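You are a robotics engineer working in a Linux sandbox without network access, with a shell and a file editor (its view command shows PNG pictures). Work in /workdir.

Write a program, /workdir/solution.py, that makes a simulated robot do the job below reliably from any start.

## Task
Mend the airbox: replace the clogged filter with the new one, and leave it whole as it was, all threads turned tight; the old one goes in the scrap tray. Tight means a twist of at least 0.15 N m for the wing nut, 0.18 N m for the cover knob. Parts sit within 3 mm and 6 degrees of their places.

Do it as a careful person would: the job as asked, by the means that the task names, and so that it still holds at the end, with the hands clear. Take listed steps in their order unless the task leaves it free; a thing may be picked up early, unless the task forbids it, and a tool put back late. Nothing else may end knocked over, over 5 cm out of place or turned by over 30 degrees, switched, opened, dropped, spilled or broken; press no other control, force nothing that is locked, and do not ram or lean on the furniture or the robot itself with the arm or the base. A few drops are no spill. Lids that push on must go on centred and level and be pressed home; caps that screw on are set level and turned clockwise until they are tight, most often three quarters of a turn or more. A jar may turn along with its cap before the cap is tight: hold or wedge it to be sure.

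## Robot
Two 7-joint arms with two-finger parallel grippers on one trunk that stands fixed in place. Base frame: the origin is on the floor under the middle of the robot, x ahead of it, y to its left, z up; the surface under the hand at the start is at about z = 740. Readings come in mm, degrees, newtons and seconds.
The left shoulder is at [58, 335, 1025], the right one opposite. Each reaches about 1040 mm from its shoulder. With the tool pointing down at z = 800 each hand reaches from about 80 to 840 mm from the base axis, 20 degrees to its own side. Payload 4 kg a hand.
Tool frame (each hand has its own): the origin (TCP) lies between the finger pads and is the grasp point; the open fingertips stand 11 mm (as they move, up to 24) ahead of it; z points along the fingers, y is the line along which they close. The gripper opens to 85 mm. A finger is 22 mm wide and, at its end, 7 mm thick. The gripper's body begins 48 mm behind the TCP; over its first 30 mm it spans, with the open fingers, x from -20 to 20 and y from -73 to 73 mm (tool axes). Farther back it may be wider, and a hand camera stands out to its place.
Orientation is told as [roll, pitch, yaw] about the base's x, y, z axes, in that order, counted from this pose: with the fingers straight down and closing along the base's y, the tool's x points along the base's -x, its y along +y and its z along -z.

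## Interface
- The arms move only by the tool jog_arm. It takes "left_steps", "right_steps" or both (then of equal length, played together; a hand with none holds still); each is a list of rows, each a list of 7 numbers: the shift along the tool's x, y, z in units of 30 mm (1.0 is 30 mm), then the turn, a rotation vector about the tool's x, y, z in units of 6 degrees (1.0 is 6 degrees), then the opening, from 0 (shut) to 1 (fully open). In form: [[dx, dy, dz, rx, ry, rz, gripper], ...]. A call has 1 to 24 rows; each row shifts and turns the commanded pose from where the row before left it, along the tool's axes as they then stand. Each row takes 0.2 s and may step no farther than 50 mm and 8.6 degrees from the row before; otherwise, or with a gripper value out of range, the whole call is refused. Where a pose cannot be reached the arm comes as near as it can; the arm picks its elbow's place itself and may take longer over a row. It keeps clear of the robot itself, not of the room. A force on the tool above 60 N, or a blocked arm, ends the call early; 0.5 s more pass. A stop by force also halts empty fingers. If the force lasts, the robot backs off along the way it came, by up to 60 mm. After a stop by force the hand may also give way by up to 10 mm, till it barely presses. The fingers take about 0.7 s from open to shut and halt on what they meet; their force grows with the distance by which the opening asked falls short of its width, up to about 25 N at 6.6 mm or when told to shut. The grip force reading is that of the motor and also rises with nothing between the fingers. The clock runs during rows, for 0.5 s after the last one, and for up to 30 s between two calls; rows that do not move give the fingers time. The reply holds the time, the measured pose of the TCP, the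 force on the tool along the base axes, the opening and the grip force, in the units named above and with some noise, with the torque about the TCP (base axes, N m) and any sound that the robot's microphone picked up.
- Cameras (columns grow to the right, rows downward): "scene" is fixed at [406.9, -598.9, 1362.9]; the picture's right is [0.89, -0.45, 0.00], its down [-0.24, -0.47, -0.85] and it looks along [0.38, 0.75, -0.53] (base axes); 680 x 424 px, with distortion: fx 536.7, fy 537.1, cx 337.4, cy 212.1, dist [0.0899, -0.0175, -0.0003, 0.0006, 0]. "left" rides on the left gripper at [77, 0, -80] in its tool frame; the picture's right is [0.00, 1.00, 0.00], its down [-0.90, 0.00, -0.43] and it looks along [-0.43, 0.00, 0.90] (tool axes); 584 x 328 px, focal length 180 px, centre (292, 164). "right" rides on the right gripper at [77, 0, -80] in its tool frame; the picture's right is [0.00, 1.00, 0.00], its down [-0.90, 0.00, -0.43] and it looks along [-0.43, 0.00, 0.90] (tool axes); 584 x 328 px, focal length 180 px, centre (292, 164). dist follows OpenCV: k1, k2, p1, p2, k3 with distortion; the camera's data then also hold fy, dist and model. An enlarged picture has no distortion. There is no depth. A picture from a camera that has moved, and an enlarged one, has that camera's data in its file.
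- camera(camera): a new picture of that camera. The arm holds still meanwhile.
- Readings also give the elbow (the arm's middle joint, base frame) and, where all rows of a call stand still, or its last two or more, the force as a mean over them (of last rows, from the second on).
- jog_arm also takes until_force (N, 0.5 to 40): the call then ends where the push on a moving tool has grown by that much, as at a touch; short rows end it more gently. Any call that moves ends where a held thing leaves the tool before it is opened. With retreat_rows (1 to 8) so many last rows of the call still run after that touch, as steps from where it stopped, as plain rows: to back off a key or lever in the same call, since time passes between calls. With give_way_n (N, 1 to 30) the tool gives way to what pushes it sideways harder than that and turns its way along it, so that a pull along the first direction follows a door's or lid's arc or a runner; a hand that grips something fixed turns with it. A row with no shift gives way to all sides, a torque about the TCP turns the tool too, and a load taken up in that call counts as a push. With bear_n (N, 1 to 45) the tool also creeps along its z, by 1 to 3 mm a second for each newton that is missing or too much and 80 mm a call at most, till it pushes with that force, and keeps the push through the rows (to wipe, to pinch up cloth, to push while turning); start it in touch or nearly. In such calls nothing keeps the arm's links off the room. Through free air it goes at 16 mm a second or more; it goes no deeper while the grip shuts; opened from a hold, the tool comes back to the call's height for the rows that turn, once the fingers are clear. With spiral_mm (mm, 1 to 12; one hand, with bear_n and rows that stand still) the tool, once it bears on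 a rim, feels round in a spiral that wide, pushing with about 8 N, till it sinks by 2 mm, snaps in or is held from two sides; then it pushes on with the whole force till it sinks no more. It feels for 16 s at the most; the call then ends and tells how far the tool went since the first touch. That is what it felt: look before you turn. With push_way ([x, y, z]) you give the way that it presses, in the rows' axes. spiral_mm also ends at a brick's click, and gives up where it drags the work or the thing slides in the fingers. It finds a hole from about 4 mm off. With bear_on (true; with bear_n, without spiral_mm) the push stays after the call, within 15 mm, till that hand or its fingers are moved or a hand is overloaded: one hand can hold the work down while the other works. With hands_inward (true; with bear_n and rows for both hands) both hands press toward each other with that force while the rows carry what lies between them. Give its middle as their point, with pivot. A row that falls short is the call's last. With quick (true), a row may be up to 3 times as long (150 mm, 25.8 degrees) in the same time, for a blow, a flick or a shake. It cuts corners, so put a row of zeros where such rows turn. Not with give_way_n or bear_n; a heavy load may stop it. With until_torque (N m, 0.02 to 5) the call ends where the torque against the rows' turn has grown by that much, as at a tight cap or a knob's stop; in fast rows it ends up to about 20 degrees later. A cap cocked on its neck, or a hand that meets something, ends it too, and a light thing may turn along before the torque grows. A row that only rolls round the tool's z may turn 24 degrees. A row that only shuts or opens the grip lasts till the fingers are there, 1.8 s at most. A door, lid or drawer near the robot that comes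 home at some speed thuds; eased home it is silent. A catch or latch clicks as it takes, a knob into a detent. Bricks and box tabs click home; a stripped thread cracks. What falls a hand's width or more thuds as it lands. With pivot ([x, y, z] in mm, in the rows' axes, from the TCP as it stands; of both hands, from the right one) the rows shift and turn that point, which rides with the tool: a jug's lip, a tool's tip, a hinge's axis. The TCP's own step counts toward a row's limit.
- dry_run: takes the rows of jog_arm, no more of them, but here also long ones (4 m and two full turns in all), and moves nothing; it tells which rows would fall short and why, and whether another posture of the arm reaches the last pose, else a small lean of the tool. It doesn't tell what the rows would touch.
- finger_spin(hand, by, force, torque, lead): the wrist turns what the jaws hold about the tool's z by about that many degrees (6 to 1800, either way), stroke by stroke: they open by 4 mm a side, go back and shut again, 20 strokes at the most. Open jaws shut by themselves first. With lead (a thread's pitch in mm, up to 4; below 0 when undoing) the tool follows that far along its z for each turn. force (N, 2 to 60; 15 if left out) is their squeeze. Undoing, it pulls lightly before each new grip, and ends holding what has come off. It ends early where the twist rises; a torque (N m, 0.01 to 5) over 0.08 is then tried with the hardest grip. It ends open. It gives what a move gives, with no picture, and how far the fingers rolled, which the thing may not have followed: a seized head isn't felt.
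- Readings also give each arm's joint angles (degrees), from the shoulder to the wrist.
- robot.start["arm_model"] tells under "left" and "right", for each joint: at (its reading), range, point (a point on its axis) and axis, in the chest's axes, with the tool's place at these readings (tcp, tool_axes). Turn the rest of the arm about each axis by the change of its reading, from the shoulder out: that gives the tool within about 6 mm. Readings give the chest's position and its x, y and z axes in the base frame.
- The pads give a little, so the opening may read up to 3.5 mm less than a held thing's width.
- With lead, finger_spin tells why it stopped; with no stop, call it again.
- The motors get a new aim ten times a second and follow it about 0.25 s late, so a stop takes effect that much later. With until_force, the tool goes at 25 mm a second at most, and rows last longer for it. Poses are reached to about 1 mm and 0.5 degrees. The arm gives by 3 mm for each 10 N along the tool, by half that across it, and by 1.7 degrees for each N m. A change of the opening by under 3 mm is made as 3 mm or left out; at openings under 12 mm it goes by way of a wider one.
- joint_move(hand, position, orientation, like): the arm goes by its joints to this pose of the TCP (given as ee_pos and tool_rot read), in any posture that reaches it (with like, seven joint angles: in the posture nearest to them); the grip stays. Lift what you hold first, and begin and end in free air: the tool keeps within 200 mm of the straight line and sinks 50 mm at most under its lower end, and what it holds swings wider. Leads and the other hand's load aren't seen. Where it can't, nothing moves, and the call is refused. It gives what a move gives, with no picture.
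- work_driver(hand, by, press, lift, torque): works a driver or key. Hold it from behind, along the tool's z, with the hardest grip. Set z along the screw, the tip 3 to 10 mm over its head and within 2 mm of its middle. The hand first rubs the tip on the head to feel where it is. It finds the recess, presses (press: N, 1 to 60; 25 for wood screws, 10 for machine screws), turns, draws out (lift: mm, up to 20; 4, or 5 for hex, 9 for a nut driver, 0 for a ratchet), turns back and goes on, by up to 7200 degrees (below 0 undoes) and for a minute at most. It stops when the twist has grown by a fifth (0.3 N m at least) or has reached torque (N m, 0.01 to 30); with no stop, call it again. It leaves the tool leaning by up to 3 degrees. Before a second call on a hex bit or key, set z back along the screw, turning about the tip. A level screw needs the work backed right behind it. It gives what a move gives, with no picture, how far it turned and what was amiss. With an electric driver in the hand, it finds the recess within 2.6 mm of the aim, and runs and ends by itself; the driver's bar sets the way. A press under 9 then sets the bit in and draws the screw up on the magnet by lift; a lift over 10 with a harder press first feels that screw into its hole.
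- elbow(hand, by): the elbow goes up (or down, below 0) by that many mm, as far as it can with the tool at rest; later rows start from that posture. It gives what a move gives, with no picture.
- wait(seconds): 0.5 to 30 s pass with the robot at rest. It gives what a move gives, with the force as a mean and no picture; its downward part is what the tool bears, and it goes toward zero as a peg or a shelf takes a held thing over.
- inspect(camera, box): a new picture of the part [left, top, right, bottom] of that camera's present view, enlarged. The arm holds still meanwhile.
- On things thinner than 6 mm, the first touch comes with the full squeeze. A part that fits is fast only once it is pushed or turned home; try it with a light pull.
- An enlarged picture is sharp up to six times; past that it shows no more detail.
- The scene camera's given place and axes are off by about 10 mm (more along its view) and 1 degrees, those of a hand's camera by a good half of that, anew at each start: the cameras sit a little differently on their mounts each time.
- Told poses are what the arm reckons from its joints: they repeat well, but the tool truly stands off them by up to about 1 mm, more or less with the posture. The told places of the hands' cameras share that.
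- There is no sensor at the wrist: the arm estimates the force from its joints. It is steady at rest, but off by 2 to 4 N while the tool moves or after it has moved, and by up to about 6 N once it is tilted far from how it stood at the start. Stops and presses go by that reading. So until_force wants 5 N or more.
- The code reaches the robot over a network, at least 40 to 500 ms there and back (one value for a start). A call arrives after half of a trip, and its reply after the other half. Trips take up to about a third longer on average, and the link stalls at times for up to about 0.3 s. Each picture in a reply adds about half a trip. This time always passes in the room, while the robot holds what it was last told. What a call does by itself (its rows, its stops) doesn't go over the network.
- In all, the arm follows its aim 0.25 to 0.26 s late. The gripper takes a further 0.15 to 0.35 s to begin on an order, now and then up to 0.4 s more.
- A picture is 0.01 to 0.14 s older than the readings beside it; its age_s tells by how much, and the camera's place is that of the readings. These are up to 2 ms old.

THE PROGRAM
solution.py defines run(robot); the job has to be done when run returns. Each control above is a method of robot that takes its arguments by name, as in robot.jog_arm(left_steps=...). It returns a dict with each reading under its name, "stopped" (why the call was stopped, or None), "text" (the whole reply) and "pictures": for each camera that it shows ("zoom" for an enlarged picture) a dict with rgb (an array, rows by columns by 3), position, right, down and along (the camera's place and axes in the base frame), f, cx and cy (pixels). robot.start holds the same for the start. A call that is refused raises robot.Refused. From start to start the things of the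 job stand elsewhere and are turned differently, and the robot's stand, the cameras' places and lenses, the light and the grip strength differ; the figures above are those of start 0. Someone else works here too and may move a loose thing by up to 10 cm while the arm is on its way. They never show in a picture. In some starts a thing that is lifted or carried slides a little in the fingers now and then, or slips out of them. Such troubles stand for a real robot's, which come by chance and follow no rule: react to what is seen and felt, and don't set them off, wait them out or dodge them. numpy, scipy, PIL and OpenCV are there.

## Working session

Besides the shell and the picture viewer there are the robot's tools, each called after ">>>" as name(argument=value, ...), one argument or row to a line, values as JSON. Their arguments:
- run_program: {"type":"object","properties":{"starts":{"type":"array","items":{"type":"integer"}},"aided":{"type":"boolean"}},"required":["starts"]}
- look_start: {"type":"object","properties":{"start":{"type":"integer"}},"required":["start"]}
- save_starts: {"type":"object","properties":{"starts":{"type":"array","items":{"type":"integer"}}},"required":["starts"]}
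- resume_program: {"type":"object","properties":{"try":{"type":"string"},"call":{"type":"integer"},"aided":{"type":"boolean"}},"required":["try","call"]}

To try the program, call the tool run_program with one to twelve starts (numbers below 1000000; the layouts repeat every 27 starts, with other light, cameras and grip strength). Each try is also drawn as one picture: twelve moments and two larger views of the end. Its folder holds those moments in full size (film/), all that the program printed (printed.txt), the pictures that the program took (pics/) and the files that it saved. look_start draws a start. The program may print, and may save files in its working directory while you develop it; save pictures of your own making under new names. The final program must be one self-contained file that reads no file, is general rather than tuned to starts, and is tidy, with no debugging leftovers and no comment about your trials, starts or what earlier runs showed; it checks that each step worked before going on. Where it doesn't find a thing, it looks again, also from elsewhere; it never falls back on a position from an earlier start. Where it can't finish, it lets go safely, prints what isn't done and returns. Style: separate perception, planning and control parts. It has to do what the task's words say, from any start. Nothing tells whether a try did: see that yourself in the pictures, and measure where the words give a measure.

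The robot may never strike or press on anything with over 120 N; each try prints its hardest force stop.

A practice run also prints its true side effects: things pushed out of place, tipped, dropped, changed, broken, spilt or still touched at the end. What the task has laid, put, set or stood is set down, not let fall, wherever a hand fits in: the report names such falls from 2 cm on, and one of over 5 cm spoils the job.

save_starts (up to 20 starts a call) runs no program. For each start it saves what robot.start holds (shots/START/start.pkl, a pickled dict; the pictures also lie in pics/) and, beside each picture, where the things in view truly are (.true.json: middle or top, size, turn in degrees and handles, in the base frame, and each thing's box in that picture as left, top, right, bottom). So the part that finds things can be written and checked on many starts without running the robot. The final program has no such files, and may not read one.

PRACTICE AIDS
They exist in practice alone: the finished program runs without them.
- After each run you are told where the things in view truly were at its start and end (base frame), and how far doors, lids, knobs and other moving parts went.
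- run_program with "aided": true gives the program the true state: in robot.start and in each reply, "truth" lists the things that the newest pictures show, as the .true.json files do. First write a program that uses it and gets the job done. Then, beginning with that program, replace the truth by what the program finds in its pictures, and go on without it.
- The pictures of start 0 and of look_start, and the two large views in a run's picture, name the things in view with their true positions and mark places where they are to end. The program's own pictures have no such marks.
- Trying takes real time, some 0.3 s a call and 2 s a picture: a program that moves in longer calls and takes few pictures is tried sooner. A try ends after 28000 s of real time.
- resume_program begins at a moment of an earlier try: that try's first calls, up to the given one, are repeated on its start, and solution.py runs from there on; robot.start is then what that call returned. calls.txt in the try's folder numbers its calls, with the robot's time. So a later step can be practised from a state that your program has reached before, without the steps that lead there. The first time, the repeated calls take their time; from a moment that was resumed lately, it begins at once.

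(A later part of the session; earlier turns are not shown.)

>>> run_program(
  starts=[0,3,6,9],
  aided=true,
)

```text
start 0: the program ran to its end; ended at 1217 s after 628 calls; force stops 0; side effects: none; picture: runs/016_start0/film.png
truly, at the start (base frame, mm): new filter middle [681.0, -111.0, 765.0], turned -61.0 degrees; airbox cover middle [600.0, 50.0, 819.0], turned -90.0 degrees; cover knob middle [600.0, 50.0, 878.0], turned -90.0 degrees; scrap tray top [710.0, 248.0, 744.0], turned -75.0 degrees; scrap tray middle [710.0, 248.0, 755.0], turned -75.0 degrees
truly, at the end (base frame, mm): new filter middle [600.0, 49.0, 795.0], turned -90.0 degrees; airbox cover middle [600.0, 49.0, 819.0], turned -90.0 degrees; cover knob middle [600.0, 50.0, 878.0], turned -114.0 degrees; clogged filter middle [710.0, 250.0, 769.0], turned -76.0 degrees; scrap tray top [710.0, 248.0, 744.0], turned -75.0 degrees
126.9
#618 t1204 l mount>screw_down>tighten n20 d[-0.0, 0.0, -0.0] r-40 g0 {'until_torque': 0.35} -> [600.8, 52.1, 892.8] [0.1, 0.1, -115.4] F[1.1, -2.1, -0.6] Mz0.02 w32.8 j7 -65 STOP stopped in row 2 (left hand): the torque grew by the amount asked; the commanded pose is now the measured one 
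   ~ off [0.0, 0.0, 0.0] [0.0, 0.0, 0.0] h 126.9
#619 t1205 l mount>screw_down>tighten>twist n3 d[-0.0, 0.0, -0.0] r-0 g0  -> [600.8, 52.0, 892.8] [0.0, 0.1, -115.1] F[-0.5, -1.0, -0.7] Mz0.28 w32.8 j7 -65  
   ~ off [0.0, -0.1, 0.0] [-0.1, 0.0, 0.3] h 126.9
#620 t1206 l mount>screw_down>tighten n20 d[-0.0, 0.0, -0.0] r-40 g0 {'until_torque': 0.35} -> [600.8, 52.1, 892.8] [0.0, 0.1, -115.5] F[-0.1, -0.7, -1.6] Mz0.07 w32.8 j7 -65 STOP stopped in row 2 (left hand): the torque grew by the amount asked; the commanded pose is now the measured one 
   ~ off [0.0, 0.0, 0.0] [0.0, 0.0, 0.0] h 126.9
#621 t1207 l mount>screw_down>tighten>twist n3 d[-0.0, 0.0, -0.0] r-0 g0  -> [600.8, 52.1, 892.8] [0.1, 0.1, -115.2] F[-1.3, -1.7, -1.1] Mz0.51 w32.8 j7 -65  
   ~ off [0.0, 0.0, 0.0] [0.1, 0.0, 0.3] h 126.9
#622 t1209 l mount>screw_down>tighten>open n2 d[-0.0, 0.0, -0.0] r-0 g52  -> [600.8, 52.1, 892.9] [0.1, 0.1, -115.2] F[-0.8, -1.5, -1.8] Mz0.16 w52.9 j7 -65  
   ~ off [0.0, 0.0, 0.1] [0.1, 0.0, 0.3] 
#623 t1210 l mount>screw_down>tighten>twist n3 d[-0.0, 0.0, -0.0] r-0 g52  -> [600.8, 52.1, 892.8] [0.1, 0.1, -115.2] F[-0.8, -1.5, -1.8] Mz0.16 w52.9 j7 -65  
   ~ off [0.0, 0.0, 0.0] [0.1, 0.0, 0.3] 
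#624 t1211 l mount>shift>move n2 d[-0.1, 0.0, 30.0] r-0 g52  -> [600.4, 51.8, 923.3] [0.1, 0.1, -115.2] F[0.2, 0.8, -1.3] Mz0.03 w52.9 j7 -67  
   ~ off [-0.4, -0.3, 0.5] [0.1, 0.0, 0.3] 
#625 t1212 l mount>find_on_stud>hand_over>travel>move n1 d[2.5, -0.1, 6.1] r-0 g52  -> [599.7, 49.9, 928.8] [0.1, 0.1, -115.6] F[-1.4, 0.2, -2.4] Mz-0.15 w52.9 j7 -67  
   ~ off [0.0, 0.0, -0.1] [0.1, 0.1, 0.1] 
   LOC #626 mount>find_on_stud>look cover knob ok shares [0.79, 0.79, 0.47] col 1.0 pose [600.02, 49.37, 867.4, -0.0, -0.0, -114.89] TRUE [600.0, 50.0] 868.0 -114.0 0
done: fit the cover knob
#627 t1214 l park>move n1 d[-0.0, 0.0, 11.0] r-0 g52  -> [599.2, 50.0, 940.1] [0.0, 0.1, -115.6] F[-1.4, -0.4, -0.6] Mz-0.02 w52.9 j7 -67  
   ~ off [-0.5, 0.1, 0.2] [-0.0, 0.1, 0.1] 
#628 t1217 l park>travel>move n11 d[-308.7, -287.2, 90.0] r40 g52  -> [348.9, 399.0, 1029.6] [-0.1, -0.2, -75.1] F[0.2, -0.3, 0.1] Mz0.10 w52.9 j7 -64  
   ~ off [-0.7, -1.2, -0.3] [-0.1, -0.2, 0.3] 
real seconds 1141

start 3: the program ran to its end; ended at 513 s after 263 calls; force stops 0; side effects: none; picture: runs/016_start3/film.png
truly, at the start (base frame, mm): new filter middle [779.0, -283.0, 765.0], turned -173.0 degrees; airbox cover middle [650.0, 0.0, 819.0], turned -90.0 degrees; cover knob middle [650.0, 0.0, 878.0], turned -90.0 degrees; scrap tray top [676.0, 203.0, 744.0], turned -108.0 degrees; scrap tray middle [676.0, 203.0, 755.0], turned -108.0 degrees
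truly, at the end (base frame, mm): new filter middle [691.0, -250.0, 765.0], turned -173.0 degrees; sealing plate middle [524.0, -114.0, 745.0], turned -105.0 degrees; airbox cover middle [510.0, 200.0, 789.0], turned -17.0 degrees; wing nut middle [524.0, -24.0, 749.0], turned -61.0 degrees; cover knob middle [525.0, 65.0, 750.0], turned 90.0 degrees; clogged filter middle [677.0, 204.0, 769.0], turned 71.0 degrees; scrap tray top [676.0, 203.0, 744.0], turned -108.0 degrees; leaflet middle [975.0, -65.0, 873.0], turned -87.0 degrees
779.5, -281.8, 830.0] [0.0, 1.8, -172.4] F[-0.8, 0.3, -4.6] Mz-0.05 w54.1 j7 4  
   ~ off [-0.1, -0.3, -0.4] [-0.1, -0.2, -0.2] h 25.4
stopping: there is no room on the table for the new filter
#255 t499 l give_up>move n1 d[-0.0, 0.0, -0.0] r0 g66  -> [348.8, 399.6, 1030.0] [0.1, -0.1, -83.8] F[1.2, 1.6, 0.6] Mz-0.18 w66.4 j7 -91  
   ~ off [-1.2, -0.9, -0.1] [0.1, -0.1, 0.2] 
#256 t500 r give_up>put_down>travel>move n2 d[-1.3, 0.1, 33.5] r-0 g0  -> [779.4, -281.7, 863.0] [0.3, 3.1, -172.3] F[0.8, 0.2, -2.1] Mz-0.14 w54.1 j7 4  
   ~ off [-0.2, -0.2, -1.0] [0.1, -0.1, -0.1] h 58.4
#257 t502 r give_up>put_down>travel>move n4 d[82.0, -43.7, 3.6] r-0 g0  -> [691.9, -249.9, 864.2] [0.3, 0.0, -172.5] F[0.2, 2.3, -3.6] Mz0.03 w54.1 j7 1  
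   ~ off [-0.5, -0.6, -0.4] [0.3, -0.0, -0.2] h 59.6
#258 t504 r give_up>put_down>lower>shift>move n10 d[-0.0, 0.0, -48.0] r0 g0 {'until_force': 7} -> [692.4, -249.1, 816.0] [0.3, -0.1, -172.5] F[0.6, 1.7, -0.1] Mz0.19 w54.1 j7 0  
   ~ off [0.0, 0.2, -0.6] [0.3, -0.1, -0.2] h 11.4
#259 t508 r give_up>put_down>lower>shift>move n20 d[-0.0, 0.0, -24.0] r0 g0 {'until_force': 7} -> [692.0, -249.2, 805.5] [0.3, 0.3, -172.5] F[0.8, 2.6, -0.2] Mz0.19 w54.1 j7 0 STOP stopped in row 15 (right hand): the force on the tool changed by as much as was asked; the commanded pose now lies on the row's line, as far along as the tool got 
   ~ off [0.0, 0.0, 0.0] [0.0, 0.0, 0.0] h 0.9
#260 t509 r give_up>put_down>lower>shift>move n11 d[0.1, -0.1, -12.9] r0 g0 {'until_force': 7} -> [692.3, -249.2, 805.6] [0.0, 0.1, -172.5] F[0.7, 1.4, 0.2] Mz-0.03 w54.1 j7 1 STOP stopped in row 4 (right hand): the force on the tool changed by as much as was asked; the commanded pose now lies on the row's line, as far along as the tool got 
   ~ off [0.0, 0.0, 0.0] [0.0, 0.0, 0.0] h 1.0
#261 t510 r give_up>put_down>open n2 d[-0.0, 0.0, -0.0] r-0 g66  -> [692.3, -249.2, 805.6] [0.0, 0.1, -172.5] F[1.1, 1.3, -0.6] Mz-0.02 w66.4 j7 1  
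   ~ off [0.0, 0.0, 0.0] [0.0, 0.0, 0.0] 
#262 t512 r give_up>put_down>move n2 d[-0.1, 0.0, 45.0] r-0 g66  -> [692.2, -249.2, 850.0] [0.2, -0.2, -172.5] F[0.6, 0.5, -1.8] Mz0.04 w66.4 j7 1  
   ~ off [-0.1, 0.0, -0.6] [0.2, -0.3, 0.0] 
#263 t513 r give_up>move n3 d[-0.2, 0.0, 89.2] r-0 g66  -> [692.5, -249.3, 940.0] [0.2, -0.1, -172.5] F[0.8, 1.5, -1.8] Mz0.06 w66.4 j7 1  
   ~ off [0.2, -0.1, 0.2] [0.2, -0.2, 0.0] 
not done: fit the new filter; fit the sealing plate; fit the wing nut; fit the cover; fit the cover knob
real seconds 487

start 6: the program ran to its end; ended at 530 s after 305 calls; force stops 0; side effects: none; picture: runs/016_start6/film.png
truly, at the start (base frame, mm): new filter middle [802.0, 268.0, 765.0], turned 24.0 degrees; airbox cover middle [566.0, 424.0, 819.0], turned -45.0 degrees; cover knob middle [566.0, 424.0, 878.0], turned -45.0 degrees; scrap tray top [478.0, 659.0, 744.0], turned -55.0 degrees; scrap tray middle [478.0, 659.0, 755.0], turned -55.0 degrees
truly, at the end (base frame, mm): new filter middle [523.0, 537.0, 767.0], turned -57.0 degrees; sealing plate middle [509.0, 290.0, 745.0], turned -41.0 degrees; airbox cover middle [660.0, 261.0, 789.0], turned -7.0 degrees; wing nut middle [448.0, 366.0, 749.0], turned 162.0 degrees; cover knob middle [323.0, 508.0, 750.0], turned 88.0 degrees; clogged filter middle [480.0, 660.0, 769.0], turned 124.0 degrees; scrap tray top [477.0, 659.0, 744.0], turned -55.0 degrees; scrap tray middle [477.0, 659.0, 755.0], turned -55.0 degrees; leaflet middle [719.0, 716.0, 873.0], turned -42.0 degrees
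292 mount>pick_up>find_on_table>search>scan>look new filter NONE shares [0.94, 0.74, 0.68] col 0.0 pose [474.57, 654.24, 743.55, 0.0, -0.0, -30.28] TRUE [523.0, 537.0] 740.0 -57.0 90
#293 t519 l mount>pick_up>find_on_table>search>hand_over>travel>move n24 d[-0.0, 0.0, -0.0] r-178 g66  -> [482.8, 474.6, 935.3] [-0.2, -0.1, 120.2] F[0.3, -0.9, -1.2] Mz0.12 w66.5 j7 91  
#294 t520 l mount>pick_up>find_on_table>search>hand_over>travel>move n3 d[-0.0, 0.0, -0.0] r-22 g66  -> [483.0, 474.2, 935.1] [-0.2, -0.2, 97.8] F[-0.6, -0.2, -0.4] Mz0.17 w66.5 j7 110  
   ~ off [0.3, -0.4, 0.1] [-0.2, -0.2, -0.3] 
   LOC #296 mount>pick_up>find_on_table>search>scan>look new filter NONE shares [0.39, 0.36, 0.35] col 0.89 pose [504.39, 647.0, 741.62, -0.0, 0.0, -10.1] TRUE [523.0, 537.0] 740.0 -57.0 90
   LOC #297 mount>pick_up>find_on_table>search>scan>look new filter NONE shares [0.5, 0.46, 0.46] col 0.65 pose [500.89, 617.0, 733.97, 0.0, -0.0, -17.93] TRUE [523.0, 537.0] 740.0 -57.0 90
#298 t526 l mount>pick_up>find_on_table>search>hand_over>travel>move n19 d[-0.0, 0.0, 80.0] r140 g66  -> [482.6, 474.1, 1014.9] [0.0, 0.1, -121.8] F[-0.5, 0.2, 0.8] Mz0.10 w66.5 j7 -18  
   ~ off [-0.2, -0.5, -0.1] [-0.0, 0.1, 0.1] 
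   LOC #300 mount>pick_up>find_on_table>search>scan>look new filter NONE shares [0.44, 0.41, 0.4] col 1.0 pose [472.83, 652.4, 740.2, 0.0, 0.0, -19.3] TRUE [523.0, 537.0] 740.0 -57.0 90
   LOC #301 mount>pick_up>find_on_table>search>scan>look new filter NONE shares [0.48, 0.4, 0.37] col 0.87 pose [529.2, 631.45, 728.16, 0.0, -0.0, 34.68] TRUE [523.0, 537.0] 740.0 -57.0 90
   LOC #302 mount>pick_up>find_on_table>search>scan>look new filter NONE shares [0.52, 0.52, 0.47] col 0.83 pose [455.71, 666.77, 742.15, -0.0, -0.0, -50.06] TRUE [523.0, 537.0] 740.0 -57.0 90
   LOC #303 mount>pick_up>find_on_table>search>scan>look new filter NONE shares [0.44, 0.43, 0.41] col 0.96 pose [491.66, 604.06, 737.49, 0.0, -0.0, 33.74] TRUE [523.0, 537.0] 740.0 -57.0 90
stopping: the new filter is lost
#304 t529 l give_up>move n1 d[-0.0, 0.0, -0.0] r0 g66  -> [482.5, 474.1, 1014.7] [0.0, 0.1, -122.0] F[-0.7, 0.2, 0.8] Mz0.08 w66.5 j7 -17  
   ~ off [-0.3, -0.5, -0.3] [0.0, 0.1, -0.1] 
#305 t530 r give_up>move n1 d[-0.0, 0.0, -0.0] r0 g85  -> [350.5, -400.5, 1029.6] [0.1, 0.2, -65.1] F[1.0, 1.2, 0.1] Mz0.06 w85.2 j7 129  
   ~ off [-0.2, -0.6, 0.0] [0.1, 0.2, 0.1] 
not done: fit the new filter; fit the sealing plate; fit the wing nut; fit the cover; fit the cover knob
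real seconds 518

start 9: the program ran to its end; ended at 550 s after 313 calls; force stops 0; side effects: none; picture: runs/016_start9/film.png
truly, at the start (base frame, mm): new filter middle [614.0, -378.0, 765.0], turned 7.0 degrees; airbox cover middle [600.0, -100.0, 819.0], turned -90.0 degrees; cover knob middle [600.0, -100.0, 878.0], turned -90.0 degrees; scrap tray top [651.0, 144.0, 744.0], turned -74.0 degrees; scrap tray middle [651.0, 144.0, 755.0], turned -74.0 degrees
truly, at the end (base frame, mm): new filter middle [600.0, -100.0, 795.0], turned 90.0 degrees; sealing plate middle [601.0, -100.0, 825.0], turned -90.0 degrees; airbox cover middle [481.0, -266.0, 789.0], turned -171.0 degrees; wing nut middle [690.0, -249.0, 749.0], turned 165.0 degrees; cover knob middle [600.0, -250.0, 750.0], turned 130.0 degrees; clogged filter middle [645.0, 145.0, 769.0], turned 106.0 degrees; scrap tray top [651.0, 144.0, 744.0], turned -74.0 degrees; scrap tray middle [651.0, 144.0, 755.0], turned -74.0 degrees; leaflet middle [903.0, -32.0, 873.0], turned -96.0 degrees
 d[-0.1, -0.2, -0.2] r-0 g0  -> [600.5, -100.2, 869.8] [0.0, 0.0, -149.2] F[1.4, 0.1, 0.0] Mz0.22 w41.9 j7 -5  
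   ~ off [0.2, 1.9, 1.9] [0.0, -0.0, -0.0] h 105.3
#306 t540 r mount>lower_onto_stud>lower>shift>move n12 d[0.0, 0.0, -11.4] r-0 g0 {'until_force': 7} -> [600.0, -100.5, 857.6] [0.0, 0.0, -149.2] F[1.0, -0.2, 0.2] Mz0.19 w41.9 j7 -5  
   ~ off [-0.3, 1.6, 1.1] [0.0, -0.0, -0.0] h 93.1
#307 t541 r mount>lower_onto_stud>lower>shift>move n2 d[0.0, 0.0, -8.0] r-0 g0 {'until_force': 7} -> [600.6, -100.6, 852.3] [0.1, 0.0, -149.2] F[1.3, -0.4, 5.0] Mz0.12 w41.9 j7 -6  
   ~ off [0.3, 1.5, 3.8] [0.1, -0.0, -0.0] h 87.8
#308 t543 r mount>lower_onto_stud>lower>shift>move n12 d[0.0, 0.0, -12.0] r-0 g0 {'until_force': 7} -> [600.5, -100.5, 851.8] [0.0, 0.0, -149.2] F[2.2, 0.3, 0.2] Mz0.11 w41.9 j7 -6 STOP stopped in row 6 (right hand): the force on the tool changed by as much as was asked; the commanded pose now lies on the row's line, as far along as the tool got 
   ~ off [0.0, 0.0, 0.0] [0.0, 0.0, 0.0] h 87.3
stopping: the sealing plate does not go down the stud
#309 t544 l give_up>move n1 d[-0.0, 0.0, -0.0] r0 g66  -> [351.3, 400.4, 1029.5] [-0.1, -0.1, 136.0] F[0.4, -0.7, -1.0] Mz0.02 w66.3 j7 58  
   ~ off [0.9, 0.6, -0.5] [-0.1, -0.1, -0.1] 
#310 t546 r give_up>lower>shift>move n7 d[-0.0, 0.0, -12.3] r0 g0 {'until_force': 7} -> [600.3, -100.2, 844.3] [0.0, 0.0, -149.2] F[0.7, -0.4, 1.4] Mz0.09 w41.9 j7 -6 STOP stopped in row 7 (right hand): the force on the tool changed by as much as was asked; the commanded pose now lies on the row's line, as far along as the tool got 
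   ~ off [0.0, 0.0, 0.0] [0.0, 0.0, 0.0] h 79.8
#311 t548 r give_up>lower>shift>move n3 d[-0.0, 0.0, -4.8] r0 g0 {'until_force': 7} -> [600.3, -100.2, 844.3] [0.0, 0.0, -149.2] F[0.7, 0.0, 0.9] Mz0.09 w41.9 j7 -6 STOP stopped in row 3 (right hand): the force on the tool changed by as much as was asked; the commanded pose now lies on the row's line, as far along as the tool got 
   ~ off [0.0, 0.0, 0.0] [0.0, 0.0, 0.0] h 79.8
#312 t549 r give_up>open n2 d[-0.0, 0.0, -0.0] r-0 g60  -> [600.3, -100.2, 844.3] [0.0, 0.0, -149.2] F[1.0, -0.1, 1.1] Mz0.09 w60.1 j7 -6  
   ~ off [0.0, 0.0, 0.0] [0.0, 0.0, 0.0] 
#313 t550 r give_up>move n3 d[-0.0, 0.0, 95.5] r0 g60  -> [599.7, -100.5, 939.6] [0.0, 0.1, -149.2] F[0.5, 0.1, 0.2] Mz0.14 w59.7 j7 -3  
   ~ off [-0.6, -0.3, -0.2] [-0.0, 0.1, 0.0] 
not done: fit the sealing plate; fit the wing nut; fit the cover; fit the cover knob
real seconds 540
```

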